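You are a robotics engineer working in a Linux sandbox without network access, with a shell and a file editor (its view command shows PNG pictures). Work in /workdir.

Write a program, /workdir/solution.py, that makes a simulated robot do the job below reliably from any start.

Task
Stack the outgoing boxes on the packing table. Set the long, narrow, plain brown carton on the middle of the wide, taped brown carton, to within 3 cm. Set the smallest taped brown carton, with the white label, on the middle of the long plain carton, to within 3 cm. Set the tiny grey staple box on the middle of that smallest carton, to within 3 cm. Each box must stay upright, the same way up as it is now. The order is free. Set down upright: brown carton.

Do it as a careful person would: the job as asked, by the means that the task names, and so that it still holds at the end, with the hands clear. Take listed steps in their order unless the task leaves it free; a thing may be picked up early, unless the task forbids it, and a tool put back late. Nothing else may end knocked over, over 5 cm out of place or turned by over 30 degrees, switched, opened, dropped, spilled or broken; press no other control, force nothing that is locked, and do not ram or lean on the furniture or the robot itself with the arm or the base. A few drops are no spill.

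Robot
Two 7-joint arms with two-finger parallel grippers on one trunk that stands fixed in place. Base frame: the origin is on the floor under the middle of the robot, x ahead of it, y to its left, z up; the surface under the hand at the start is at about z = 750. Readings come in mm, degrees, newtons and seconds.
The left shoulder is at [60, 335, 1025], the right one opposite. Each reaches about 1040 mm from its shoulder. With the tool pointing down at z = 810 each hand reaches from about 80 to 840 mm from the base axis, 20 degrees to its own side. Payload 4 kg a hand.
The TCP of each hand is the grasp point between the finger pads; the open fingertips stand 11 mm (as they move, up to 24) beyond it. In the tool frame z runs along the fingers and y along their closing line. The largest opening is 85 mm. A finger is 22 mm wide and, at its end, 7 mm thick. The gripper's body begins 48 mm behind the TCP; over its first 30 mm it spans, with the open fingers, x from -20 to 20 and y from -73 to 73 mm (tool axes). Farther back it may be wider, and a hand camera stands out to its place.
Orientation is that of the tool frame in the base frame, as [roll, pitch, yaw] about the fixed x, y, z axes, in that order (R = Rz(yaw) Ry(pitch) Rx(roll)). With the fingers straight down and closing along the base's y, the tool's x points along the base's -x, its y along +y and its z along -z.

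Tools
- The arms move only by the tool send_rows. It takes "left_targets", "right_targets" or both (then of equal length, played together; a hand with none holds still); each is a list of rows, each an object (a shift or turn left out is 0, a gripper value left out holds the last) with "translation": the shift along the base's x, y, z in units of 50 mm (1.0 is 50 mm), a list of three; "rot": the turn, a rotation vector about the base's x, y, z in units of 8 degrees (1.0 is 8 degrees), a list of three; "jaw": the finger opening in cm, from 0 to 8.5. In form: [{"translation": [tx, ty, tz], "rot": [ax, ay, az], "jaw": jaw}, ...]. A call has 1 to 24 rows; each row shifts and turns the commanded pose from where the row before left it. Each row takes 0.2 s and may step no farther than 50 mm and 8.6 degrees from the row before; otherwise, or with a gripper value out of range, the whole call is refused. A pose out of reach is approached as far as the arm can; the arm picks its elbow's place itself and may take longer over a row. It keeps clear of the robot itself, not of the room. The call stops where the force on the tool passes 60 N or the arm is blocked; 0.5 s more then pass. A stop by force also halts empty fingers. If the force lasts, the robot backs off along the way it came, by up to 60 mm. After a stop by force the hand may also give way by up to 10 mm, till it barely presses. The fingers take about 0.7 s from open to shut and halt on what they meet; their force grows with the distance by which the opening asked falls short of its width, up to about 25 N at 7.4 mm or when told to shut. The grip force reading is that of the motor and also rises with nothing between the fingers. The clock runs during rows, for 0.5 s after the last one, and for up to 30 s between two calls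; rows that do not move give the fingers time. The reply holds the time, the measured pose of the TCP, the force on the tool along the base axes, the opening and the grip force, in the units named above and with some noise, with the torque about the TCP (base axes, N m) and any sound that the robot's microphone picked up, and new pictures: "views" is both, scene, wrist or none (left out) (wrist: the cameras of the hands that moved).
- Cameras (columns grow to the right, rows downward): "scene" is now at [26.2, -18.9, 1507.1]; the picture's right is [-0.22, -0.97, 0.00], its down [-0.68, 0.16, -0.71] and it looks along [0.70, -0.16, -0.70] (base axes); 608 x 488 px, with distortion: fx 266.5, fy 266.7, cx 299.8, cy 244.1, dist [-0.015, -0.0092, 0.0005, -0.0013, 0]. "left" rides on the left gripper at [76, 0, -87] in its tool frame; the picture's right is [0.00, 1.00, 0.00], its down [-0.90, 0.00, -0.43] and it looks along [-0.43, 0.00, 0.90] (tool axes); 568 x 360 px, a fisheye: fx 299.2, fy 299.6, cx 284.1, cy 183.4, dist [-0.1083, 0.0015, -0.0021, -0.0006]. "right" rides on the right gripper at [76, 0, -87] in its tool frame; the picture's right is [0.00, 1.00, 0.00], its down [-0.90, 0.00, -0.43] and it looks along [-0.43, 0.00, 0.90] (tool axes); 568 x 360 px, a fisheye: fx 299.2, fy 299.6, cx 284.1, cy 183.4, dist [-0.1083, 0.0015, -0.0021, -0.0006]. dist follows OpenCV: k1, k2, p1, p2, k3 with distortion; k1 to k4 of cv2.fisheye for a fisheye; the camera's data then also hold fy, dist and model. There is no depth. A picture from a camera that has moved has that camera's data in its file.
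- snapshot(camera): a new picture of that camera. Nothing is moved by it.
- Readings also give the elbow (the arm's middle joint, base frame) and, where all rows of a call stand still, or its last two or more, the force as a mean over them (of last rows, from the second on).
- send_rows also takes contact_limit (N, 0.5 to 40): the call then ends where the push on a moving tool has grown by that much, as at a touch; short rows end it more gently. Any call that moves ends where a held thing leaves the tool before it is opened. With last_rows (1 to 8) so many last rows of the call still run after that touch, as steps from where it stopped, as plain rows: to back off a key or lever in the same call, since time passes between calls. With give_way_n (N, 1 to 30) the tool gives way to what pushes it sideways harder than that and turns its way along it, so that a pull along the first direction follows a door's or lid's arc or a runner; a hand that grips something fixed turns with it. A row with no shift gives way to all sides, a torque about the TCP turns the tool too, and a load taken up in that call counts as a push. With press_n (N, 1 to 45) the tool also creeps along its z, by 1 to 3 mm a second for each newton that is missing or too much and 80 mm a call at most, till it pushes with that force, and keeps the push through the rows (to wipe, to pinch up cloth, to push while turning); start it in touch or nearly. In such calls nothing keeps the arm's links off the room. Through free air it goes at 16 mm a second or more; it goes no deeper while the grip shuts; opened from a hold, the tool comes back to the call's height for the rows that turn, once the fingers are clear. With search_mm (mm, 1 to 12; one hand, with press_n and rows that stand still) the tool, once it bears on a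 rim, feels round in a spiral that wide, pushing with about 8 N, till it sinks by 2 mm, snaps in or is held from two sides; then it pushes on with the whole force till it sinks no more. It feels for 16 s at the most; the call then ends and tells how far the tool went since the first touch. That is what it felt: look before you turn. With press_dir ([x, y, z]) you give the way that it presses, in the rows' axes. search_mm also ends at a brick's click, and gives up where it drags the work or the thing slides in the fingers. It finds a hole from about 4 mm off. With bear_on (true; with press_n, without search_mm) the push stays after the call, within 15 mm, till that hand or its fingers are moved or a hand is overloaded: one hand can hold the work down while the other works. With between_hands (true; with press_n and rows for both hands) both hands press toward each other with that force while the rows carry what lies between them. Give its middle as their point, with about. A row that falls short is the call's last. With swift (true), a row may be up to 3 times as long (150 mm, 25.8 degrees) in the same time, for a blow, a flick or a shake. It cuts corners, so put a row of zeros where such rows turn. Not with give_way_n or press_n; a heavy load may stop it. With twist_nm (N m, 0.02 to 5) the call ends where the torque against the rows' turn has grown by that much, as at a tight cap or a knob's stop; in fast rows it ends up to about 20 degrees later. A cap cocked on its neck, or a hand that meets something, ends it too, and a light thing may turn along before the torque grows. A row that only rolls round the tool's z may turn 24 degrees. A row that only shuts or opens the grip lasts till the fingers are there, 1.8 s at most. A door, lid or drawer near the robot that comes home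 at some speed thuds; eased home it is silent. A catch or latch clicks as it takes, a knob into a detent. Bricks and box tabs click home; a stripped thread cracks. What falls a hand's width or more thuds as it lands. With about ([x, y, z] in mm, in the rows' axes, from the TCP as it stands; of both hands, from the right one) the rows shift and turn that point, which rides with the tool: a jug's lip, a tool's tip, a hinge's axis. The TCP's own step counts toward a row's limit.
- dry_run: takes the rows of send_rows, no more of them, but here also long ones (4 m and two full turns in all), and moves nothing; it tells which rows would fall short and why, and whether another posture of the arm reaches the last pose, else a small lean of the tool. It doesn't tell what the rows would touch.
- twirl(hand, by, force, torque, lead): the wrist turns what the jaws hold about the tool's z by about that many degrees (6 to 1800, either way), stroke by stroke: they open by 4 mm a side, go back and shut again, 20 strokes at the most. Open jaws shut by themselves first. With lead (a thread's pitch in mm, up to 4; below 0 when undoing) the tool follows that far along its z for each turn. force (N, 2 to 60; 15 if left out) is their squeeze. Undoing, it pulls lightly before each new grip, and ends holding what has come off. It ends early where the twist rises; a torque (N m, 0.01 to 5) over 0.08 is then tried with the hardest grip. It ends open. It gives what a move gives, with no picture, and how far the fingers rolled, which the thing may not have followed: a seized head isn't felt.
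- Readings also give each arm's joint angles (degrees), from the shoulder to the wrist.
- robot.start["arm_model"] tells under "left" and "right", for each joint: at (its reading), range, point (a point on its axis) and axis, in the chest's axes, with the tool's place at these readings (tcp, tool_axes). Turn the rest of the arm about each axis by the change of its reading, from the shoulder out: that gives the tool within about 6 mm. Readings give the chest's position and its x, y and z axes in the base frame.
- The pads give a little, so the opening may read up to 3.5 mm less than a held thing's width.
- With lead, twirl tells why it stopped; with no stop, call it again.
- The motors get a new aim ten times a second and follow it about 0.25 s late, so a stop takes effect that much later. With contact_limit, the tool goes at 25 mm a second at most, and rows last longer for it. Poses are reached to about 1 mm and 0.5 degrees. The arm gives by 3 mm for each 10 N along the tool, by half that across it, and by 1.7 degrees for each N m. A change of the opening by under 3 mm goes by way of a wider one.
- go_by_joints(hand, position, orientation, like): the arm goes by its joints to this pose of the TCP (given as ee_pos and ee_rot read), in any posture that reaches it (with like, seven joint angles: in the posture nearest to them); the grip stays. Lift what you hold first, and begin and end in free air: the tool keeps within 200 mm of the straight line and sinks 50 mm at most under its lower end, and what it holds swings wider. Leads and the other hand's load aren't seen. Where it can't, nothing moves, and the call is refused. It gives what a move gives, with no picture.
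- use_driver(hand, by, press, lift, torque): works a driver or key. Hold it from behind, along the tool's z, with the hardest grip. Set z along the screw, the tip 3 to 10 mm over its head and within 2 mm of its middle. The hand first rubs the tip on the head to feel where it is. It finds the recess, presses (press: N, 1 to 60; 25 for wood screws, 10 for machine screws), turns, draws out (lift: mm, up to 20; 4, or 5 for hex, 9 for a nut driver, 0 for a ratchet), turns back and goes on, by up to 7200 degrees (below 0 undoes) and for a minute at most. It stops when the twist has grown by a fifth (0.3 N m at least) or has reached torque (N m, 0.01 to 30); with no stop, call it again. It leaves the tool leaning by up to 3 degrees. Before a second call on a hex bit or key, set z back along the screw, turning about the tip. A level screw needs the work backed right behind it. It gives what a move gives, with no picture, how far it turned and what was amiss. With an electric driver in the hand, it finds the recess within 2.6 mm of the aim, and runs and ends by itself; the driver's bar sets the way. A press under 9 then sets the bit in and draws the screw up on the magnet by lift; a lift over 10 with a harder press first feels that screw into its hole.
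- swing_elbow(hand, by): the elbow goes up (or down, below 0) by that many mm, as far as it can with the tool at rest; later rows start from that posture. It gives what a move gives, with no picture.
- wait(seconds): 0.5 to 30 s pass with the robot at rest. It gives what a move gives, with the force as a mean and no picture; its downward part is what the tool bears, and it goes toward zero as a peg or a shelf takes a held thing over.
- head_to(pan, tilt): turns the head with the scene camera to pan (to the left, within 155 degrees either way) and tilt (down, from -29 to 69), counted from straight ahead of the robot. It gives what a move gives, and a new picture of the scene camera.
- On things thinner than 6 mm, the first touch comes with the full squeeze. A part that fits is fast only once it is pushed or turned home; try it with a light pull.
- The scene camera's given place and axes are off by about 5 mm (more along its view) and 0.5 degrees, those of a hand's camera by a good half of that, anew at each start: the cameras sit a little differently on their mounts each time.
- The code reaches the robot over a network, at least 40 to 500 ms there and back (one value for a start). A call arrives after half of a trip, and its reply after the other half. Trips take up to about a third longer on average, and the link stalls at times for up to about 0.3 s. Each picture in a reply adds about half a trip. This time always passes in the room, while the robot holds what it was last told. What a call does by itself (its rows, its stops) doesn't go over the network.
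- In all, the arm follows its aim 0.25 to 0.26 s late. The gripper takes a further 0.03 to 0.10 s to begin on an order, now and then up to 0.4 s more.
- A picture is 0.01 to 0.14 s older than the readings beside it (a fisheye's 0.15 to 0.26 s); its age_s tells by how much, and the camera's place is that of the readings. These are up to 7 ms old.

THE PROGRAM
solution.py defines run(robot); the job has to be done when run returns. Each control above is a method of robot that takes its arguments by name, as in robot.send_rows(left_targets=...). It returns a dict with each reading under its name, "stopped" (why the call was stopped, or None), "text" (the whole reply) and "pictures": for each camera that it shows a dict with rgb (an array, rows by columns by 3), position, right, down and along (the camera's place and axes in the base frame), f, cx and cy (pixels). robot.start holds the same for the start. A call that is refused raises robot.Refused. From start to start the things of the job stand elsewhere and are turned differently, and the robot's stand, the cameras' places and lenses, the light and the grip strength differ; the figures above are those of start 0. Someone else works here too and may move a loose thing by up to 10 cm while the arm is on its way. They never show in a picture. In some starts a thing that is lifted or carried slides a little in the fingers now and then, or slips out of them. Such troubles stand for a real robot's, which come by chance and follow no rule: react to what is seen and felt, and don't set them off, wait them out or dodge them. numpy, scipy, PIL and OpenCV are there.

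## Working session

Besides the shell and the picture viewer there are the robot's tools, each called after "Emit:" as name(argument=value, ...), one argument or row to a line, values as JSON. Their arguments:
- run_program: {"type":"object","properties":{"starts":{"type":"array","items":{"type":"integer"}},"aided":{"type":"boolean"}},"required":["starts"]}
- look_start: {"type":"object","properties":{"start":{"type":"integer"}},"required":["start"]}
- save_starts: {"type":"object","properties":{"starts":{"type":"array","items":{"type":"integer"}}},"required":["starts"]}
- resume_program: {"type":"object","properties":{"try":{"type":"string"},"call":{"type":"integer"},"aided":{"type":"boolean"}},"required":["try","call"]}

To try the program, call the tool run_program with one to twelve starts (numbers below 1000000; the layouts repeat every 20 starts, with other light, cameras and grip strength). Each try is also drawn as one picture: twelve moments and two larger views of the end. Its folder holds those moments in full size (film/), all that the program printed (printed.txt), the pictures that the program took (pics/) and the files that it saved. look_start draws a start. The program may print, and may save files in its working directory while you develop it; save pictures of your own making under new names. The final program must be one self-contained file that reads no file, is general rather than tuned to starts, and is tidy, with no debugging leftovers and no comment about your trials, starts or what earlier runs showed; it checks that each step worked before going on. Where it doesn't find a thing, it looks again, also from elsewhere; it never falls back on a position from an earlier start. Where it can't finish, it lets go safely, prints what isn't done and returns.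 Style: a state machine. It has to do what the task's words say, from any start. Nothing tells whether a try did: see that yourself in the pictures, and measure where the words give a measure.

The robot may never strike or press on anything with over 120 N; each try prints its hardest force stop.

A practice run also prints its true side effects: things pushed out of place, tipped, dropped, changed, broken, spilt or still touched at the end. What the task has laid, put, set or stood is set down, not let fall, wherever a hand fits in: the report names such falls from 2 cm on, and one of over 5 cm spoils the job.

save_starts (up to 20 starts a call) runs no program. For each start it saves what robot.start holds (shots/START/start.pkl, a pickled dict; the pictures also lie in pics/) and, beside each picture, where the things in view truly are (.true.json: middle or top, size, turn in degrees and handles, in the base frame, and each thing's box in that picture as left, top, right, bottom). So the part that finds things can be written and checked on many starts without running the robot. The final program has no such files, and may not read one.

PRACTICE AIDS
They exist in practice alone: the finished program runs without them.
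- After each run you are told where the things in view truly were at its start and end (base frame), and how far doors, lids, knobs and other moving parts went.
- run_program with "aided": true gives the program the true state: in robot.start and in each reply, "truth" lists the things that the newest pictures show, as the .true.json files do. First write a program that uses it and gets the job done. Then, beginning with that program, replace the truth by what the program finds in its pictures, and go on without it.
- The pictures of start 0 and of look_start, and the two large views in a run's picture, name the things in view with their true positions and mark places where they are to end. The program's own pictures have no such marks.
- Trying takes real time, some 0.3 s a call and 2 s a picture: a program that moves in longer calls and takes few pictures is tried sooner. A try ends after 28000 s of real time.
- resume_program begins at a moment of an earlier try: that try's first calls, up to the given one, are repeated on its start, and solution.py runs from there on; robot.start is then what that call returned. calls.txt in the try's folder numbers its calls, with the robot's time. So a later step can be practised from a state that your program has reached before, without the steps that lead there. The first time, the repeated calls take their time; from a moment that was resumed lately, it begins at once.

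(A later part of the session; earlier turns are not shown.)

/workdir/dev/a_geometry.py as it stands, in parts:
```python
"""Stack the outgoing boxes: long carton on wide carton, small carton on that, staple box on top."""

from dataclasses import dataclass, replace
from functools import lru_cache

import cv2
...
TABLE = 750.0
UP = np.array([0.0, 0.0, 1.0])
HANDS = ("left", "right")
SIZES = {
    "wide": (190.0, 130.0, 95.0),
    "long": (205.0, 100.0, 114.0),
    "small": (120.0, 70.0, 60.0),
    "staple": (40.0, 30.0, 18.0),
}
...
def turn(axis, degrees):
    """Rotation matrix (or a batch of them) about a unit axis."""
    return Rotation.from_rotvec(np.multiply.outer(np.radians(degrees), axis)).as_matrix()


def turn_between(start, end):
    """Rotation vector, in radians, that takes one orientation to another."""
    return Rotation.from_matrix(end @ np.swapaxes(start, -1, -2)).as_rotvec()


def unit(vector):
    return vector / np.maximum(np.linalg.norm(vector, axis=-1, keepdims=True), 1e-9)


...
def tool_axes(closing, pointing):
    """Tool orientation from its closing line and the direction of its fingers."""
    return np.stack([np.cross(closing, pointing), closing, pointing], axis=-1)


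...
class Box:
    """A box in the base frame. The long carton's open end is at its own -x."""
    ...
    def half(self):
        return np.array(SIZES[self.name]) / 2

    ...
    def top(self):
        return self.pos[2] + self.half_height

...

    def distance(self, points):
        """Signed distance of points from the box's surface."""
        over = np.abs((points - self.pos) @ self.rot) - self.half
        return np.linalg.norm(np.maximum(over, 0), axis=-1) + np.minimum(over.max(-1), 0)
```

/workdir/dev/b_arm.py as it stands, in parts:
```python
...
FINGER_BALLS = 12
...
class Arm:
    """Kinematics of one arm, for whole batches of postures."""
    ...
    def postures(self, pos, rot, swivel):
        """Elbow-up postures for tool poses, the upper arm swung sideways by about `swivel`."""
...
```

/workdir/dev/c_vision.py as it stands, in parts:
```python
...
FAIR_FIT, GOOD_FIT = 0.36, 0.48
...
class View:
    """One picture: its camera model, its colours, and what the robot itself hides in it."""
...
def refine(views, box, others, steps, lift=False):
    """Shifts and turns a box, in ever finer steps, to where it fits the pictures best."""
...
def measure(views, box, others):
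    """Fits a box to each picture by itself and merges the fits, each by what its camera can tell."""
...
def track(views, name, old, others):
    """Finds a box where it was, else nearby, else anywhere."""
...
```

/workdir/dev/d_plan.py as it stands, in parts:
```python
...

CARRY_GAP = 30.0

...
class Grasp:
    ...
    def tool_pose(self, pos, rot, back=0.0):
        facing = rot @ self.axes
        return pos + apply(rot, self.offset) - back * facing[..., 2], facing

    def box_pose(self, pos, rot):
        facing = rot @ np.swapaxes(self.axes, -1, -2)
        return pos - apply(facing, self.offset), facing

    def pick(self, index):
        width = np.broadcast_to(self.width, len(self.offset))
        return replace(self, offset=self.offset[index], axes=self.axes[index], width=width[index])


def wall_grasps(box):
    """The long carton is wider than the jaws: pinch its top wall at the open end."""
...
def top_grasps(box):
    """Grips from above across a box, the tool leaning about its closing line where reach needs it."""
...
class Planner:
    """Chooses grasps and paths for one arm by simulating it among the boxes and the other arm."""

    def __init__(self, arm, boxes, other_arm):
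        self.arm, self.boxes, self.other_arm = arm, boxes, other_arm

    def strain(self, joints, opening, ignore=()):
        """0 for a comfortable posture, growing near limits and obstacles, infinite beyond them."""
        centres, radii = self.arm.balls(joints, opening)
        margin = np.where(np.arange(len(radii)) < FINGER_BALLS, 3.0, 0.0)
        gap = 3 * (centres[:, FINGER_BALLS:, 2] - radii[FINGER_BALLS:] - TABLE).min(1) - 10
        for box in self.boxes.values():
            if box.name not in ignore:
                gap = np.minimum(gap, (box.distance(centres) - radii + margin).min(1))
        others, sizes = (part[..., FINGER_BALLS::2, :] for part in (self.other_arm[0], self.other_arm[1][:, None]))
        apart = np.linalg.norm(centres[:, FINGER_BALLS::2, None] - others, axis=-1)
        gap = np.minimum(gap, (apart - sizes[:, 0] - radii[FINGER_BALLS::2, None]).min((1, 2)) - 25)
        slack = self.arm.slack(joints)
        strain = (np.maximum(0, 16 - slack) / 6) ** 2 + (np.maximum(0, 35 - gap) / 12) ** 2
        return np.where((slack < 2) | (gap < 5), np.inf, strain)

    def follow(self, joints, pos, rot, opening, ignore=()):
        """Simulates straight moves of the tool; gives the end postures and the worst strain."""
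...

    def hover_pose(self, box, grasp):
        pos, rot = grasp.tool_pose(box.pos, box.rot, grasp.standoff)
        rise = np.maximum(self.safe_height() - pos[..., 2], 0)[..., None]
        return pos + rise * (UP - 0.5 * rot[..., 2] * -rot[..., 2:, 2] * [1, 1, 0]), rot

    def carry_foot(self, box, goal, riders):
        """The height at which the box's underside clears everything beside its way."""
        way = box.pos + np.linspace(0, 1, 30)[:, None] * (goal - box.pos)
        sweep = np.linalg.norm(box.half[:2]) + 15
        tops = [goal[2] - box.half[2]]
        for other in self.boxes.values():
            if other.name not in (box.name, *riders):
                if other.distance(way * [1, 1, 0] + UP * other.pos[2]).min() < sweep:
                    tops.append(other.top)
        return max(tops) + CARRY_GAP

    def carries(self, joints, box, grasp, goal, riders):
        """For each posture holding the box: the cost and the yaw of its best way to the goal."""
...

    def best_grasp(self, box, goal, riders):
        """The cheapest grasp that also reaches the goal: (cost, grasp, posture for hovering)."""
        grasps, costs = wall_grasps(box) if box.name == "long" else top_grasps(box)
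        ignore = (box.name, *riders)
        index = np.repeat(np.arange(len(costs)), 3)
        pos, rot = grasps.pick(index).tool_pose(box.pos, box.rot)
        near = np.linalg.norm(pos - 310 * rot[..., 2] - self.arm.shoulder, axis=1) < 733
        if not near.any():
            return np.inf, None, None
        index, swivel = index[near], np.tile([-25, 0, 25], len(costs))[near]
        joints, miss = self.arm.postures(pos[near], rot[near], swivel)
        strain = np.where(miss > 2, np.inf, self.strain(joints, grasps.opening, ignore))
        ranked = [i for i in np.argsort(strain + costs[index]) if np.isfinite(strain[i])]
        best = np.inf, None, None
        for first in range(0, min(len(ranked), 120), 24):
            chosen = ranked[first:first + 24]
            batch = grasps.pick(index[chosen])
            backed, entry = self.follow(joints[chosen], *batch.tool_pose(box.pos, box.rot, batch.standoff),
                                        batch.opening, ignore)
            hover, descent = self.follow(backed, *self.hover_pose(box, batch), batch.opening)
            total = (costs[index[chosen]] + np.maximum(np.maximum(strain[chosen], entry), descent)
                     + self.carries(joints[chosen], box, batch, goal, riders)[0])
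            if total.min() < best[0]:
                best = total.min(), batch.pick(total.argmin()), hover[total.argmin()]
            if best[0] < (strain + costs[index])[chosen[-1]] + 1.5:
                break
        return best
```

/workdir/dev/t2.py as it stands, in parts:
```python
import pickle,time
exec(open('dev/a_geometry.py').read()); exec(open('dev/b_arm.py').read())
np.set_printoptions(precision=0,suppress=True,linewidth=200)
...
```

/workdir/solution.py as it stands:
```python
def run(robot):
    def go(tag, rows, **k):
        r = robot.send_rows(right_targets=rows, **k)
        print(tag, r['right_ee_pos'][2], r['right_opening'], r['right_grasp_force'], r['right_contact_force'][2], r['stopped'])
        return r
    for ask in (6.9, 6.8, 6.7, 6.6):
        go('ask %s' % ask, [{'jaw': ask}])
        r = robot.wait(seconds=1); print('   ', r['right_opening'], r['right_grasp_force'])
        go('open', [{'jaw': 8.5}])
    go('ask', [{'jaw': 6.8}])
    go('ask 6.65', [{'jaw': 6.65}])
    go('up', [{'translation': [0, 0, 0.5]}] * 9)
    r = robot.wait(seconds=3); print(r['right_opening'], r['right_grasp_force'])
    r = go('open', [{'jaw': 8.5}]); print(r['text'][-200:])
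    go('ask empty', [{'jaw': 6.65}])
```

```bash
cd /workdir; python3 - <<'EOF'
s=open('dev/a_geometry.py').read()
s=s.replace("from dataclasses import dataclass, replace\nfrom functools","from dataclasses import dataclass, replace\nfrom enum import Enum, auto\nfrom functools")
s=s.replace('''    def distance(self, points):''','''    def stands_on(self, other):
        return abs(self.foot - other.top) < 8 and other.distance(np.r_[self.pos[:2], other.pos[2]]) < 0

    def distance(self, points):''')
open('dev/a_geometry.py','w').write(s)

s=open('dev/d_plan.py').read()
s=s.replace("CARRY_GAP = 30.0",'CARRY_GAP = {"long": 28.0, "small": 44.0, "staple": 28.0}')
s=s.replace("return max(tops) + CARRY_GAP","return max(tops) + CARRY_GAP[box.name]")
s=s.replace('''    def __init__(self, arm, boxes, other_arm):
        self.arm, self.boxes, self.other_arm = arm, boxes, other_arm
''','''    def __init__(self, arm, boxes, other_arm, margin=5.0):
        self.arm, self.boxes, self.other_arm, self.margin = arm, boxes, other_arm, margin
''')
s=s.replace("margin = np.where(np.arange(len(radii)) < FINGER_BALLS, 3.0, 0.0)","leeway = np.where(np.arange(len(radii)) < FINGER_BALLS, 3.0, 0.0)").replace("- radii + margin).min(1))","- radii + leeway).min(1))")
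s=s.replace("np.where((slack < 2) | (gap < 5), np.inf, strain)","np.where((slack < self.margin / 2) | (gap < self.margin), np.inf, strain)")
s=s.replace('''    def hover_pose(self, box, grasp):
        pos, rot = grasp.tool_pose(box.pos, box.rot, grasp.standoff)
        rise =''','''    def hover_pose(self, pos, rot):
        """The tool drawn up from a pose to the safe height, and back along its lean."""
        rise =''')
s=s.replace('''            backed, entry = self.follow(joints[chosen], *batch.tool_pose(box.pos, box.rot, batch.standoff),
                                        batch.opening, ignore)
            hover, descent = self.follow(backed, *self.hover_pose(box, batch), batch.opening)''','''            standoff = batch.tool_pose(box.pos, box.rot, batch.standoff)
            backed, entry = self.follow(joints[chosen], *standoff, batch.opening, ignore)
            hover, descent = self.follow(backed, *self.hover_pose(*standoff), batch.opening)''')
s=s.replace('''    def best_grasp(self, box, goal, riders):
        """The cheapest grasp that also reaches the goal: (cost, grasp, posture for hovering)."""
        grasps, costs = wall_grasps(box) if box.name == "long" else top_grasps(box)
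''','''    def can_fetch(self, joints, box, grasp, goal, riders):
        """Whether the arm can go on from this posture to take the box and bring it to the goal."""
        joints, descent = self.follow(joints, *grasp.tool_pose(box.pos, box.rot, grasp.standoff), grasp.opening)
        joints, entry = self.follow(joints, *grasp.tool_pose(box.pos, box.rot), grasp.opening, (box.name, *riders))
        return np.isfinite(descent + entry + self.carries(joints, box, grasp, goal, riders)[0]).all()

    def best_grasp(self, box, goal, riders, failed):
        """The cheapest grasp that also reaches the goal: (cost, grasp, posture for hovering)."""
        grasps, costs = wall_grasps(box) if box.name == "long" else top_grasps(box)
        for facing in failed:
            costs += 4 * (np.linalg.norm(turn_between(facing, box.rot @ grasps.axes), axis=1) < 0.25)
''')
s=s.replace('''        width = np.broadcast_to(self.width, len(self.offset))
        return replace(self, offset=self.offset[index], axes=self.axes[index], width=width[index])''','''        offset, axes = self.offset.reshape(-1, 3), self.axes.reshape(-1, 3, 3)
        width = np.broadcast_to(self.width, len(offset))
        return replace(self, offset=offset[index], axes=axes[index], width=width[index])''')
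open('dev/d_plan.py','w').write(s)
EOF
cat > dev/e_hand.py <<'EOF'


# ---------------------------------------------------------------- the real arms and cameras

class Hand:
    """One arm of the real robot. Both hands share one dict of the newest readings."""

    def __init__(self, robot, side, readings):
        self.robot, self.side, self.readings = robot, side, readings
        self.arm = Arm(readings["arm_model"][side], readings["chest position"], readings["chest axes"])
        self.aim = self.pose
        self.asked = self.held_at = self.opening

    @property
    def pose(self):
        rot = Rotation.from_euler("xyz", self.readings[f"{self.side}_ee_rot"], degrees=True)
        return np.array(self.readings[f"{self.side}_ee_pos"], float), rot.as_matrix()

    @property
    def joints(self):
        return np.array([self.readings[f"{self.side}_joint angles"]], float)

    @property
    def opening(self):
        return float(self.readings[f"{self.side}_opening"])

    @property
    def squeeze(self):
        return float(self.readings[f"{self.side}_grasp_force"])

    def balls(self):
        centres, radii = self.arm.balls(self.joints, self.opening)
        return centres[0], radii

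    def is_at(self, pos, rot, within=6.0):
        at, facing = self.pose
        return np.linalg.norm(at - pos) < within and np.linalg.norm(turn_between(facing, rot)) < within / 100

    def send(self, rows, **options):
        self.readings.update(self.robot.send_rows(**{f"{self.side}_targets": rows}, **options))
        return self.readings["stopped"]

    def glide(self, pos, rot, step=40.0, **options):
        """Moves the tool straight, easing in and out; tells whether it arrived without a stop."""
        start, facing = self.aim
        shift, swing = pos - start, np.degrees(turn_between(facing, rot))
        count = int(max(np.linalg.norm(shift) / step, np.linalg.norm(swing) / min(step / 4, 8))) + 1
        calls = count // 22 + 1
        shares = np.r_[0.3, np.ones(-(-count // calls)), 0.3]
        rows = [{"translation": (shift * share / 50).tolist(), "rot": (swing * share / 8).tolist()}
                for share in shares / shares.sum() / calls]
        stopped = any(self.send(rows, **options) for _ in range(calls))
        arrived = not stopped and self.is_at(pos, rot)
        self.aim = (pos, rot) if arrived else self.pose
        return arrived

    def swing(self, pos, rot, joints):
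        """Goes through free air to a pose, in the posture nearest to the given one."""
        angles = Rotation.from_matrix(rot).as_euler("xyz", degrees=True)
        try:
            self.readings.update(self.robot.go_by_joints(
                hand=self.side, position=pos.tolist(), orientation=angles.tolist(), like=joints.tolist()))
        except self.robot.Refused:
            return False
        arrived = self.is_at(pos, rot)
        self.aim = (pos, rot) if arrived else self.pose
        return arrived

    def look_out(self, pos, heading, lean):
        """Holds the hand at a place, leaning towards a level heading with its camera on top."""
        closing = np.cross(heading, UP)
        rot = tool_axes(closing, turn(closing, lean) @ -UP)
        posture = self.arm.postures(pos[None], rot[None], 20 * np.sign(self.arm.shoulder[1]))[0][0]
        return self.is_at(pos, rot) or self.swing(pos, rot, posture)

    def go_home(self):
        """Takes the hand up beside the work, from where its camera sees the whole table."""
        side = np.sign(self.arm.shoulder[1])
        return self.look_out(np.array([440, side * 390, 1190]), turn(UP, -side * 41)[:, 0], 44)

    def jaws(self, opening):
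        self.asked = max(float(opening), 0.0)
        self.send([{"jaw": self.asked / 10}])

    def grip(self, width):
        """Shuts just firmly enough, so as not to crush a box; tells whether one of this width is held."""
        for bite in (3.5, 5.5, 7.5):
            self.jaws(width - bite)
            if self.squeeze > 9:
                break
        self.held_at = self.opening
        return self.squeeze > 5 and width - 2 < self.opening < width + 12

    def still_holds(self):
        return self.opening > (self.held_at + self.asked) / 2 or (self.asked > 0 and self.squeeze > 4)


class Scene:
    """What the cameras have shown of the boxes."""

    def __init__(self, robot, hands):
        self.robot, self.hands = robot, hands
        self.boxes, self.errors, self.seen, self.views = {}, {}, set(), []

    def others(self, name):
        return [box for box in self.boxes.values() if box.name != name]

    def riders(self, name):
        """The names of the boxes that stand on this one, directly or not."""
        direct = [box.name for box in self.others(name) if box.stands_on(self.boxes[name])]
        return direct + [rider for other in direct for rider in self.riders(other)]

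    def offset(self, name, base):
        """How far a box stands from the middle of another; infinite if it is not on it."""
        if not {name, base} <= self.boxes.keys() or not self.boxes[name].stands_on(self.boxes[base]):
            return np.inf
        return np.linalg.norm((self.boxes[name].pos - self.boxes[base].pos)[:2])

    def move(self, name, pos, rot):
        """Notes that a box, with all that rides on it, has been moved to this pose."""
        old = self.boxes[name]
        change = rot @ old.rot.T
        for box in [self.boxes[each] for each in (name, *self.riders(name))]:
            self.boxes[box.name] = Box(box.name, pos + change @ (box.pos - old.pos), change @ box.rot)
            self.errors[box.name] = np.inf

    def look(self, skip=()):
        """Takes a picture with each camera and brings the boxes' poses up to date."""
        balls = [np.concatenate(parts) for parts in zip(*(hand.balls() for hand in self.hands))]
        self.views = [View(self.robot.snapshot(camera=camera)["pictures"][camera], camera in HANDS, balls)
                      for camera in ("scene", *HANDS)]
        self.seen = set()
        for name in SIZES:
            if name not in skip:
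                self.accept(track(self.views, name, self.boxes.get(name), self.others(name)))

    def accept(self, found):
        """Takes over a sighting, unless it only confirms a more exact one."""
        if found.score < FAIR_FIT:
            return
        box = found.box
        old = self.boxes.get(box.name)
        self.seen.add(box.name)
        lengthwise = [0, -1, 0] if old is None else old.rot[:, 0]
        if box.rot[:, 0] @ lengthwise < 0:
            box.rot = turn(UP, 180) @ box.rot
        same = (old is not None and np.linalg.norm(box.pos - old.pos) < min(found.error + 2, 12)
                and np.linalg.norm(turn_between(old.rot, box.rot)) < 0.1)
        if not same or found.error < self.errors[box.name]:
            self.boxes[box.name], self.errors[box.name] = box, found.error
EOF
cat > dev/f_job.py <<'EOF'


# ---------------------------------------------------------------- the job

STEPS = (("staple", "small"), ("long", "wide"), ("small", "long"))
TITLES = {"wide": "wide carton", "long": "long carton", "small": "small carton", "staple": "staple box"}
WELL_PLACED, TOLERANCE = 16.0, 26.0
MAX_TRIES = 9
SEARCH_SPOTS = ((780, -120), (780, 140), (560, -330), (560, 330), (420, 0))


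class State(Enum):
    PREPARE = auto()
    SURVEY = auto()
    LOOK_ELSEWHERE = auto()
    CHOOSE = auto()
    HOVER = auto()
    CLOSE_IN = auto()
    GRIP = auto()
    CARRY = auto()
    SET_DOWN = auto()
    LET_GO = auto()
    WITHDRAW = auto()
    REPORT = auto()


@dataclass
class Errand:
    """One try at bringing a box onto another one or, with no base, to a spot."""
    name: str
    base: str
    spot: np.ndarray
    riders: list
    hand: Hand = None
    grasp: Grasp = None
    posture: np.ndarray = None
    origin: np.ndarray = None
    rounds: int = 0


class Job:
    """The state machine: each state is the method of its name, which returns the next state."""

    def __init__(self, robot):
        self.robot, self.readings = robot, dict(robot.start)
        self.hands = [Hand(robot, side, self.readings) for side in HANDS]
        self.scene = Scene(robot, self.hands)
        self.tries = dict.fromkeys(SIZES, 0)
        self.failed_grasps = {name: [] for name in SIZES}
        self.first_places, self.missing, self.errand = {}, set(), None

    def run(self):
        state = State.PREPARE
        while state is not None:
            state = getattr(self, state.name.lower())()

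    @property
    def box(self):
        return self.scene.boxes[self.errand.name]

    @property
    def goal(self):
        if self.errand.base is None:
            return self.errand.spot
        base = self.scene.boxes[self.errand.base]
        return np.r_[base.pos[:2], base.top + self.box.half[2]]

    def planner(self, hand, margin=0.0):
        other, = (each for each in self.hands if each is not hand)
        return Planner(hand.arm, self.scene.boxes, other.balls(), margin)

    def prepare(self):
        self.readings.update(self.robot.head_to(pan=0, tilt=50))
        for hand in self.hands:
            hand.go_home()
        return State.SURVEY

    def survey(self):
        self.scene.look()
        self.missing = SIZES.keys() - self.scene.seen
        return State.LOOK_ELSEWHERE if self.missing else State.CHOOSE

    def look_elsewhere(self):
        """Holds a hand camera over the missing boxes' last places, then over the rest of the table."""
        last_places = [self.scene.boxes[name].pos[:2] for name in self.missing & self.scene.boxes.keys()]
        for spot in (*last_places, *SEARCH_SPOTS):
            spot = np.r_[spot, 0.0]
            hand = min(self.hands, key=lambda each: np.linalg.norm(each.arm.shoulder - spot))
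            heading = unit((spot - hand.arm.shoulder) * [1, 1, 0])
            if hand.look_out(spot - 130 * heading + 1150 * UP, heading, 35):
                self.scene.look()
                self.missing -= self.scene.seen
            hand.go_home()
            if not self.missing:
                break
        for name in self.missing:
            self.scene.boxes.pop(name, None)
        return State.CHOOSE

    def choose(self):
        """Takes up the first step that is not done and can be done."""
        boxes = self.scene.boxes
        self.first_places = {name: box.pos for name, box in boxes.items()} | self.first_places
        for name, base in STEPS:
            if not {name, base} <= boxes.keys():
                continue
            lenient = self.tries[name] > 2 or boxes[base].foot > TABLE + 20 and name == "staple"
            in_the_way = name == "long" and "small" in boxes and boxes["small"].foot > TABLE + 20
            if self.scene.offset(name, base) < (TOLERANCE if lenient or in_the_way else WELL_PLACED):
                continue
            if in_the_way:
                name, base = "small", None
            self.errand = Errand(name, base, self.first_places[name], self.scene.riders(name))
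            if self.tries[name] < MAX_TRIES and self.plan():
                self.tries[name] += 1
                return State.HOVER
        return State.REPORT

    def plan(self):
        """Picks the hand and the grasp for the errand, with less room to spare only if it must."""
        errand = self.errand
        for margin in (5.0, 1.0):
            plans = [(*self.planner(hand, margin).best_grasp(
                self.box, self.goal, errand.riders, self.failed_grasps[errand.name]), hand) for hand in self.hands]
            cost, errand.grasp, errand.posture, errand.hand = min(plans, key=lambda plan: plan[0])
            if np.isfinite(cost):
                return True
        return False

    def grasp_failed(self):
        self.failed_grasps[self.errand.name].append(self.box.rot @ self.errand.grasp.axes)

    def hover(self):
        hand, grasp = self.errand.hand, self.errand.grasp
        standoff = grasp.tool_pose(self.box.pos, self.box.rot, grasp.standoff)
        if not hand.swing(*self.planner(hand).hover_pose(*standoff), self.errand.posture):
            self.grasp_failed()
            return State.WITHDRAW
        hand.jaws(grasp.opening)
        return State.CLOSE_IN

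    def close_in(self):
        """Looks and steps up to the box, until a look from close by finds it before the fingers."""
        errand = self.errand
        hand, grasp = errand.hand, errand.grasp
        errand.rounds += 1
        self.scene.look()
        if errand.name not in self.scene.seen or errand.rounds > 5:
            return State.WITHDRAW
        if not self.planner(hand).can_fetch(hand.joints, self.box, grasp, self.goal, errand.riders):
            return State.WITHDRAW
        standoff = grasp.tool_pose(self.box.pos, self.box.rot, grasp.standoff)
        was_close = errand.rounds > 1 and hand.is_at(*standoff, within=18)
        if not hand.glide(*standoff, step=25):
            self.grasp_failed()
            return State.WITHDRAW
        return State.GRIP if was_close else State.CLOSE_IN

    def grip(self):
        errand = self.errand
        hand, grasp = errand.hand, errand.grasp
        pos, rot = grasp.tool_pose(self.box.pos, self.box.rot)
        aside = rot[:, 1] * (0, 4, -4)[len(self.failed_grasps[errand.name]) % 3] * (errand.name == "small")
        hand.glide(*grasp.tool_pose(self.box.pos + aside, self.box.rot, 45), step=25, contact_limit=5)
        hand.glide(pos + aside, rot, step=12, contact_limit=5)
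        if not (hand.is_at(pos + aside, rot) and hand.grip(grasp.width)):
            self.grasp_failed()
            return State.LET_GO
        errand.origin, errand.rounds = self.box.pos, 0
        return State.CARRY

    def keeps_hold(self):
        """Follows the held box with the hand's pose; one that has slipped out is expected below it."""
        hand, grasp = self.errand.hand, self.errand.grasp
        pos, rot = grasp.box_pose(*hand.pose)
        level = turn(UP, Box(self.errand.name, pos, rot).yaw)
        if hand.still_holds():
            self.scene.move(self.errand.name, pos, level)
            return True
        self.scene.move(self.errand.name, np.r_[pos[:2], TABLE + self.box.half[2]], level)
        return False

    def check_slide(self):
        """Measures the box in the hand and allows for it if it has slid in the fingers."""
        errand, box = self.errand, self.box
        views, others = self.scene.views, self.scene.others(box.name)
        found = measure(views, refine(views, box, others, (12, 6), lift=True), others)
        slide = (found.box.pos - box.pos) * [1, 1, 0]
        if found.score > GOOD_FIT and np.linalg.norm(slide) > max(found.error, 10):
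            errand.grasp = replace(errand.grasp, offset=errand.grasp.offset - slide @ box.rot)
            self.scene.move(box.name, box.pos + slide, box.rot)

    def carry(self):
        """Lifts the box and brings it over the goal, until a look finds the goal right below it."""
        errand = self.errand
        hand, planner = errand.hand, self.planner(errand.hand)
        errand.rounds += 1
        (cost,), (yaw,) = planner.carries(hand.joints, self.box, errand.grasp, self.goal, errand.riders)
        if errand.base is not None and (errand.rounds > 4 or not np.isfinite(cost)):
            errand.base, errand.spot, errand.rounds = None, errand.origin, 0
            return State.CARRY
        height = max(planner.carry_foot(self.box, self.goal, errand.riders) + self.box.half[2], self.box.pos[2])
        for place, rot in ((self.box.pos, self.box.rot), (self.goal, turn(UP, yaw))):
            hand.glide(*errand.grasp.tool_pose(np.r_[place[:2], height], rot), step=25)
            if not self.keeps_hold():
                return State.LET_GO
        self.scene.look(skip=(errand.name, *errand.riders))
        self.check_slide()
        above = np.linalg.norm((self.goal - self.box.pos)[:2]) < 20
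        return State.SET_DOWN if above or errand.rounds > 5 else State.CARRY

    def set_down(self):
        """Lowers the box until something bears it."""
        errand = self.errand
        hand, grasp, rot = errand.hand, errand.grasp, self.box.rot
        hand.glide(*grasp.tool_pose(np.r_[self.goal[:2], self.box.pos[2]], rot), step=15)
        for _ in range(5):
            before = self.box.pos[2]
            unsupported = hand.glide(*grasp.tool_pose(self.goal - 10 * UP, rot), step=4, contact_limit=2.5)
            if not self.keeps_hold():
                return State.LET_GO
            if unsupported and errand.base is not None:
                return State.CARRY
            if self.box.pos[2] < self.goal[2] + 4 or self.box.pos[2] > before - 3:
                break
        self.scene.move(errand.name, np.r_[self.box.pos[:2], self.goal[2]], rot)
        return State.LET_GO

    def let_go(self):
        hand, grasp = self.errand.hand, self.errand.grasp
        hand.jaws(grasp.opening)
        pos, rot = hand.pose
        hand.glide(pos - grasp.standoff * rot[:, 2], rot, step=20)
        self.scene.look()
        return State.WITHDRAW

    def withdraw(self):
        hand = self.errand.hand
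        hand.glide(*self.planner(hand).hover_pose(*hand.pose))
        if not hand.go_home():
            pos, rot = hand.pose
            hand.glide(pos + [-60, 0, 40], rot)
            hand.go_home()
        return State.SURVEY

    def report(self):
        undone = [(name, base) for name, base in STEPS if self.scene.offset(name, base) > TOLERANCE]
        for name in sorted(self.missing):
            print(f"The {TITLES[name]} was not found.")
        for name, base in undone:
            print(f"Not done: the {TITLES[name]} is not on the middle of the {TITLES[base]}.")
        if not undone:
            print("Done: the boxes are stacked.")


def run(robot):
    Job(robot).run()
EOF
cat > dev/g_log.py <<'EOF'


# ======== development logging only
import pickle, time, traceback
np.set_printoptions(precision=0, suppress=True, linewidth=250)
LOG = open('log.txt', 'w')
def log(*a): print(*a, file=LOG, flush=True)
def truth_of(things):
    out = {}
    for t in things:
        if 'size' not in t: continue
        k = {205: 'long', 190: 'wide', 120: 'small', 40: 'staple'}.get(int(max(t['size'])))
        if k: out[k] = t
    return out
class Spy:
    def __init__(s, robot):
        s.r = robot; s.start = robot.start; s.Refused = robot.Refused; s.pics = {}; s.truth = []; s.n = 0; s.seen = {}
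    def __getattr__(s, name):
        f = getattr(s.r, name)
        def call(**kw):
            try: rep = f(**kw)
            except s.r.Refused as e:
                log('   REFUSED', name, e); raise
            if name == 'snapshot':
                if kw['camera'] == 'scene': s.pics, s.truth = {}, []
                s.pics.update(rep['pictures']); s.truth += rep.get('truth', [])
            else:
                h = kw.get('hand') or ('left' if 'left_targets' in kw else 'right')
                txt = ' '.join(l for l in rep['text'].split('\n') if 'heard' in l)
                log('   %5.1f' % rep['time_s'], name[:4], h[0], *[rep[h + k] for k in ('_ee_pos', '_contact_force', '_opening', '_grasp_force')], (rep['stopped'] or '')[:110], txt[:80])
            for k, t in truth_of(rep.get('truth', [])).items():
                v = np.r_[t['centre'], t['yaw'], t['tilt']]
                if k not in s.seen or np.abs(v - s.seen[k]).max() > 2.5:
                    s.seen[k] = v; log('      true', k, v)
            return rep
        return call
_look, _accept = Scene.look, Scene.accept
def look(self, skip=()):
    t0 = time.process_time(); self.line = ''
    _look(self, skip)
    s = self.robot
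    d = {k: v for k, v in self.hands[0].readings.items() if k not in ('pictures', 'text')}
    d['pictures'] = {c: {**{k: v for k, v in p.items() if k != 'rgb'}, 'png': cv2.imencode('.png', p['rgb'])[1]} for c, p in s.pics.items()}
    d['truth'] = s.truth; d['tag'] = s.tag; d['belief'] = {n: (b.pos, b.rot) for n, b in self.boxes.items()}
    pickle.dump(d, open('look_%02d.pkl' % s.n, 'wb'))
    log('   look %02d' % s.n, self.line, 'cpu %.1f' % (time.process_time() - t0)); s.n += 1
def accept(self, found):
    _accept(self, found)
    if found.box is None: self.line += '| none '; return
    n = found.box.name; T = truth_of(self.robot.truth)
    self.line += '| %s %s y%.0f q%.2f s%.0f ' % (n[:2], found.box.pos, found.box.yaw, found.score, min(found.error, 99))
    if n not in self.seen: self.line += 'UNSEEN '
    elif n in T:
        e = np.linalg.norm(self.boxes[n].pos - T[n]['centre']); self.line += ('e%.0f ' if e < 15 else 'WRONG%.0f ') % e
Scene.look, Scene.accept = look, accept
def run(robot):
    spy = Spy(robot); job = Job(spy); state = State.PREPARE; path = []
    try:
        while state is not None:
            e = job.errand; spy.tag = state.name + (' ' + e.name if e else '')
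            log(spy.tag, '' if not e or state != State.HOVER else '%s->%s %s pointing %s closing %s' % (e.name, e.base, e.hand.side, (job.box.rot @ e.grasp.axes)[:, 2].round(2).tolist(), (job.box.rot @ e.grasp.axes)[:, 1].round(2).tolist()))
            if state == State.HOVER: path.append(e.name + e.hand.side[0].upper())
            if state == State.LOOK_ELSEWHERE: path.append('elsewhere')
            state = getattr(job, state.name.lower())()
    except Exception:
        log(traceback.format_exc()); raise
    print(' '.join(path), ['%.0f' % job.scene.offset(*s) for s in STEPS])
EOF
cat > dev/build.sh <<'EOF'
cd /workdir/dev; cat a_geometry.py b_arm.py c_vision.py d_plan.py e_hand.py f_job.py > ../solution.py
[ "$1" = final ] || cat g_log.py >> ../solution.py
cd ..; python3 -c "import ast;ast.parse(open('solution.py').read())"; wc -l solution.py
EOF
sh dev/build.sh
```

```text
1073 solution.py
```

Emit:
run_program(
  starts=[13,11],
  aided=true,
)

```text
start 13: the program ran to its end; ended at 188 s after 97 calls; force stops 0; side effects: none; picture: runs/008_start13/film.png
truly, at the start (base frame, mm): open carton middle [557.0, 382.0, 807.0], turned -90.0 degrees; labelled carton middle [633.0, -54.0, 797.0], turned 177.0 degrees; labelled carton middle [440.0, -146.0, 780.0], turned -90.0 degrees; staple box middle [735.0, 92.0, 759.0], turned 54.0 degrees
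truly, at the end (base frame, mm): open carton middle [635.0, -57.0, 902.0], turned -89.0 degrees; labelled carton middle [633.0, -54.0, 797.0], turned 177.0 degrees; labelled carton middle [637.0, -57.0, 989.0], turned -105.0 degrees; staple box middle [632.0, -56.0, 1028.0], turned 38.0 degrees
Done: the boxes are stacked.
stapleL longL smallR ['5', '8', '3']

start 11: the program ran to its end; ended at 201 s after 98 calls; force stops 0; side effects: none; picture: runs/008_start11/film.png
truly, at the start (base frame, mm): open carton middle [480.0, 165.0, 807.0], turned -90.0 degrees; labelled carton middle [574.0, -93.0, 797.0], turned -116.0 degrees; labelled carton middle [543.0, -337.0, 780.0], turned -90.0 degrees; staple box middle [836.0, -101.0, 759.0], turned 161.0 degrees
truly, at the end (base frame, mm): open carton middle [575.0, -86.0, 902.0], turned -90.0 degrees; labelled carton middle [574.0, -93.0, 797.0], turned -116.0 degrees; labelled carton middle [571.0, -88.0, 989.0], turned -90.0 degrees; staple box middle [573.0, -88.0, 1028.0], turned 160.0 degrees
Done: the boxes are stacked.
stapleR longL smallR ['2', '6', '2']
```

View /workdir/runs/008_start13/film.png

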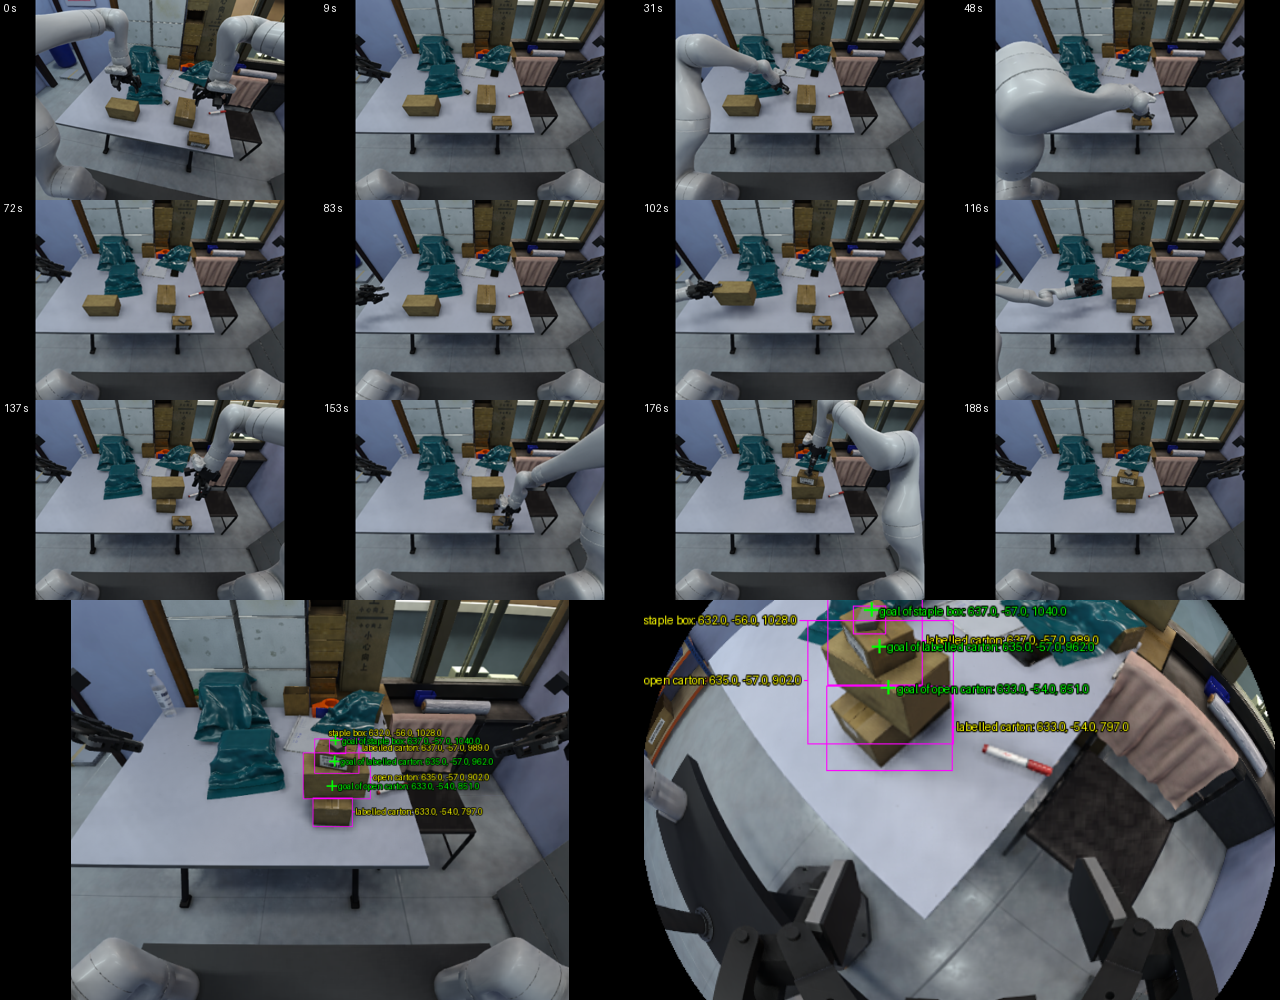

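```bash
cd /workdir; grep -v "true " runs/008_start11/log.txt | cut -c1-230 | sed -n 1,140p
```

```text
PREPARE 
     1.2 head r [390.8, -242.9, 1132.1] [-0.4, -0.1, 0.3] 85.4 0.0  
     5.6 go_b l [439.9, 390.6, 1190.5] [0.1, -0.3, 0.0] 85.3 0.1  
    10.0 go_b r [440.0, -390.2, 1190.1] [-0.2, 1.0, -0.7] 85.4 0.1  
SURVEY 
   look 00 | wi [574. -92. 798.] y-116 q0.64 s6 e1 | lo [479. 164. 807.] y-90 q0.69 s6 e2 | sm [ 544. -337.  780.] y-90 q0.57 s7 e1 | st [ 836. -101.  759.] y-19 q0.66 s7 e0  cpu 5.5
CHOOSE 
HOVER staple staple->small right pointing [0.47, -0.16, -0.87] closing [-0.33, -0.95, 0.0]
    26.1 go_b r [770.0, -78.7, 974.5] [-1.0, 0.4, -0.2] 85.4 0.0  
    27.1 send r [770.0, -78.7, 974.5] [0.8, -0.3, 0.4] 62.3 0.0  
CLOSE_IN staple 
   look 01 | wi [ 573. -101.  798.] y-115 q0.62 s9 e1 | lo [479. 161. 807.] y-90 q0.69 s7 e2 | sm [ 542. -341.  780.] y-90 q0.64 s10 e1 | st [ 836. -102.  759.] y-19 q0.58 s6 e1  cpu 3.2
    32.9 send r [798.8, -89.3, 836.5] [1.0, 0.1, 1.1] 62.3 0.0  
CLOSE_IN staple 
   look 02 | wi [ 573. -100.  798.] y-115 q0.61 s9 e1 | lo [479. 161. 807.] y-90 q0.69 s7 e2 | sm [ 545. -343.  780.] y-89 q0.60 s16 e1 | st [ 836. -100.  759.] y-19 q0.62 s4 e1  cpu 2.6
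    37.0 send r [797.1, -86.7, 836.7] [-0.1, -1.0, -0.3] 62.3 0.1  
GRIP staple 
    38.5 send r [807.5, -91.0, 818.5] [-0.3, 0.5, -0.5] 62.3 0.0  
    41.0 send r [828.2, -97.1, 778.3] [-0.2, -0.4, -0.5] 62.1 0.0  
    42.2 send r [828.9, -97.2, 778.2] [-0.1, -0.2, -0.1] 29.9 9.4  
CARRY staple 
    44.2 send r [829.6, -98.4, 868.1] [-0.1, -1.0, -1.5] 29.9 10.3  
    48.4 send r [536.5, -336.1, 868.4] [-0.6, 0.0, -0.5] 29.9 9.9  
   look 03 | wi [573. -98. 798.] y-115 q0.62 s8 e1 | lo [479. 161. 807.] y-90 q0.69 s7 e2 | sm [ 543. -337.  780.] y-90 q0.65 s6 e1  cpu 3.4
SET_DOWN staple 
    53.5 send r [537.0, -334.5, 868.1] [-0.2, 0.7, 0.7] 29.9 9.2  
    56.3 send r [537.3, -334.3, 838.4] [-0.8, 0.8, 1.6] 29.9 10.1 stopped in row 11 (right hand): the force on the tool changed by as much as was asked; the commanded pose now  
LET_GO staple 
    57.5 send r [537.3, -334.3, 838.3] [0.8, -0.6, 0.7] 62.3 0.1  
    59.3 send r [506.3, -322.3, 893.9] [0.3, -0.9, 0.1] 62.3 0.0  
   look 04 | wi [573. -97. 798.] y-115 q0.64 s8 e1 | lo [479. 161. 807.] y-90 q0.69 s7 e2 | sm [ 543. -336.  780.] y-90 q0.67 s4 e1 | st [ 545. -337.  819.] y-17 q0.40 s8 e1  cpu 4.8
WITHDRAW staple 
    66.0 send r [489.4, -315.8, 973.1] [1.5, 0.0, 0.5] 62.3 0.2  
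    73.6 go_b r [439.7, -390.4, 1190.0] [0.1, -0.3, 0.9] 62.3 0.1  
SURVEY staple 
   look 05 | wi [574. -92. 798.] y-115 q0.65 s6 e1 | lo [479. 163. 807.] y-90 q0.70 s6 e2 | sm [ 543. -337.  780.] y-90 q0.56 s7 e1 | st [ 544. -337.  819.] y-16 q0.50 s7 e1  cpu 3.7
CHOOSE staple 
HOVER long long->wide left pointing [0.34, -0.94, 0.0] closing [0.0, 0.0, 1.0]
    82.8 go_b l [447.0, 339.6, 974.4] [0.1, -0.2, 0.5] 85.3 0.0  
    83.9 send l [447.0, 339.7, 974.3] [0.7, 0.0, 0.6] 42.5 0.2  
CLOSE_IN long 
   look 06 | wi [574. -91. 798.] y-116 q0.67 s7 e1 | lo [479. 162. 807.] y-90 q0.72 s6 e3 | sm [ 544. -336.  780.] y-90 q0.52 s8 e1 | st [ 545. -336.  819.] y-16 q0.55 s7 e1  cpu 3.7
    90.0 send l [444.7, 337.7, 861.6] [1.0, 0.0, -0.1] 42.5 0.0  
CLOSE_IN long 
   look 07 | wi [575. -90. 798.] y-116 q0.65 s7 e1 | lo [478. 162. 807.] y-90 q0.71 s7 e3 | sm [ 544. -337.  780.] y-90 q0.52 s8 e1 | st [ 544. -336.  819.] y-19 q0.54 s7 e1  cpu 3.6
    95.3 send l [444.7, 337.8, 861.9] [-0.8, 1.1, 0.2] 42.5 0.1  
GRIP long 
    97.9 send l [463.1, 290.8, 862.3] [0.2, -0.6, -0.3] 42.5 0.0  
   100.4 send l [478.3, 247.0, 861.9] [-0.6, -0.2, 0.4] 42.5 0.0  
   101.6 send l [478.3, 246.7, 862.5] [0.1, -1.4, 1.4] 2.8 25.4  
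CARRY long 
   103.8 send l [478.4, 249.5, 985.9] [0.0, 0.2, 0.5] 2.8 26.0  
   106.9 send l [574.7, -5.6, 986.1] [0.3, -0.4, -0.9] 2.8 25.6  
   look 08 | wi [573. -92. 798.] y-116 q0.62 s11 e1 | sm [ 544. -336.  780.] y-90 q0.52 s8 e1 | st [ 544. -336.  819.] y-18 q0.54 s7 e1  cpu 2.7
SET_DOWN long 
   111.3 send l [574.5, -6.1, 986.2] [-1.2, 0.7, -0.9] 2.8 25.4  
   114.1 send l [572.6, -4.4, 957.5] [-0.6, 0.3, 0.4] 2.8 25.7 stopped in row 11 (left hand): the force on the tool changed by as much as was asked; the commanded pose now l 
LET_GO long 
   115.2 send l [572.7, -5.5, 957.4] [0.4, 1.0, -0.2] 42.2 0.0  
   117.2 send l [541.9, 81.5, 958.5] [0.0, -0.1, -0.5] 42.2 0.0  
   look 09 | wi [577. -95. 798.] y-114 q0.52 s12 e1 | lo [571. -87. 902.] y-91 q0.70 s6 e4 | sm [ 544. -336.  780.] y-90 q0.51 s8 e1 | st [ 545. -336.  819.] y-19 q0.55 s7 e1  cpu 3.4
WITHDRAW long 
   122.5 send l [541.9, 79.0, 1070.0] [-0.2, 0.3, -0.4] 42.2 0.0  
   125.7 go_b l [439.4, 390.4, 1190.5] [0.0, 0.1, 0.1] 42.2 0.1  
SURVEY long 
   look 10 | wi [574. -95. 798.] y-116 q0.58 s11 e1 | lo [574. -88. 902.] y-90 q0.66 s7 e4 | sm [ 544. -337.  780.] y-90 q0.55 s7 e1 | st [ 544. -336.  819.] y-19 q0.54 s7 e1  cpu 4.8
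CHOOSE long 
HOVER small small->long right pointing [0.0, 0.0, -1.0] closing [-1.0, -0.0, 0.0]
   141.5 go_b r [543.3, -335.6, 1069.0] [-0.5, 0.2, -0.2] 62.3 0.1  
   142.5 send r [543.3, -335.6, 1069.0] [-0.5, -0.6, -0.5] 85.1 0.1  
CLOSE_IN small 
   look 11 | wi [576. -96. 798.] y-117 q0.58 s9 e1 | lo [573. -91. 902.] y-90 q0.64 s8 e4 | sm [ 545. -338.  780.] y-90 q0.61 s5 e1 | st [ 545. -341.  819.] y-19 q0.47 s8 e1  cpu 6.8
   152.5 send r [544.8, -334.8, 861.4] [-0.5, 0.8, 0.0] 85.1 0.1  
CLOSE_IN small 
   look 12 | wi [ 575. -100.  798.] y-116 q0.56 s13 e1 | lo [572. -94. 902.] y-90 q0.63 s10 e4 | sm [ 545. -335.  780.] y-90 q0.61 s4 e3 | st [ 547. -335.  819.] y-19 q0.56 s4 e3  cpu 5.6
   159.7 send r [546.3, -335.3, 861.2] [-0.4, 0.0, -0.7] 85.1 0.1  
GRIP small 
   161.4 send r [546.2, -335.3, 835.8] [0.7, -0.1, 0.0] 85.1 0.1  
   163.9 send r [543.0, -336.2, 791.3] [0.2, -0.9, -0.6] 85.1 0.1  
   164.9 send r [543.1, -336.0, 791.4] [-0.1, -0.2, 1.2] 69.1 7.6  
   165.9 send r [543.1, -336.0, 791.6] [-0.3, -0.4, -0.1] 69.1 14.1  
CARRY small 
   169.2 send r [544.2, -335.3, 1044.1] [0.2, 0.6, -1.5] 68.8 14.0  
   172.2 send r [569.1, -89.0, 1044.4] [0.3, 0.3, -2.3] 68.8 14.1  
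   look 13 | wi [ 575. -101.  798.] y-116 q0.52 s14 e1 | lo [575. -88. 902.] y-89 q0.63 s9 e4  cpu 3.0
SET_DOWN small 
   177.2 send r [570.3, -88.4, 1043.5] [0.9, 0.0, -0.5] 68.8 13.9  
   180.3 send r [570.8, -87.4, 1006.6] [0.1, -0.2, -1.7] 68.8 13.4 stopped in row 13 (right hand): the force on the tool changed by as much as was asked; the commanded pose now  
   181.3 send r [570.9, -87.3, 1006.5] [-0.2, -0.2, -0.4] 68.8 14.0 stopped in row 3 (right hand): the force on the tool changed by as much as was asked; the commanded pose now l 
LET_GO small 
   182.3 send r [571.0, -88.3, 1006.3] [-0.2, -0.4, -0.2] 85.1 0.1  
   184.1 send r [571.5, -88.5, 1076.1] [-0.8, -0.4, 0.3] 85.1 0.2  
   look 14 | wi [ 575. -101.  798.] y-116 q0.52 s14 e1 | lo [575. -88. 902.] y-89 q0.65 s7 e4 | sm [573. -88. 989.] y-90 q0.61 s4 e2 | st [ 574.  -87. 1028.] y-18 q0.60 s4 e1  cpu 3.8
WITHDRAW small 
   189.5 send r [572.0, -90.4, 1147.7] [0.3, 0.3, 0.1] 85.1 0.1  
   200.5 go_b r [439.6, -390.1, 1190.1] [-0.1, 0.0, 0.2] 85.1 0.1  
SURVEY small 
   look 15 | wi [575. -95. 798.] y-116 q0.57 s11 e1 | lo [574. -88. 902.] y-90 q0.62 s9 e4 | sm [570. -87. 989.] y-89 q0.60 s9 e2 | st [ 572.  -87. 1028.] y-17 q0.50 s7 e1  cpu 6.6
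CHOOSE small 
REPORT small 
```

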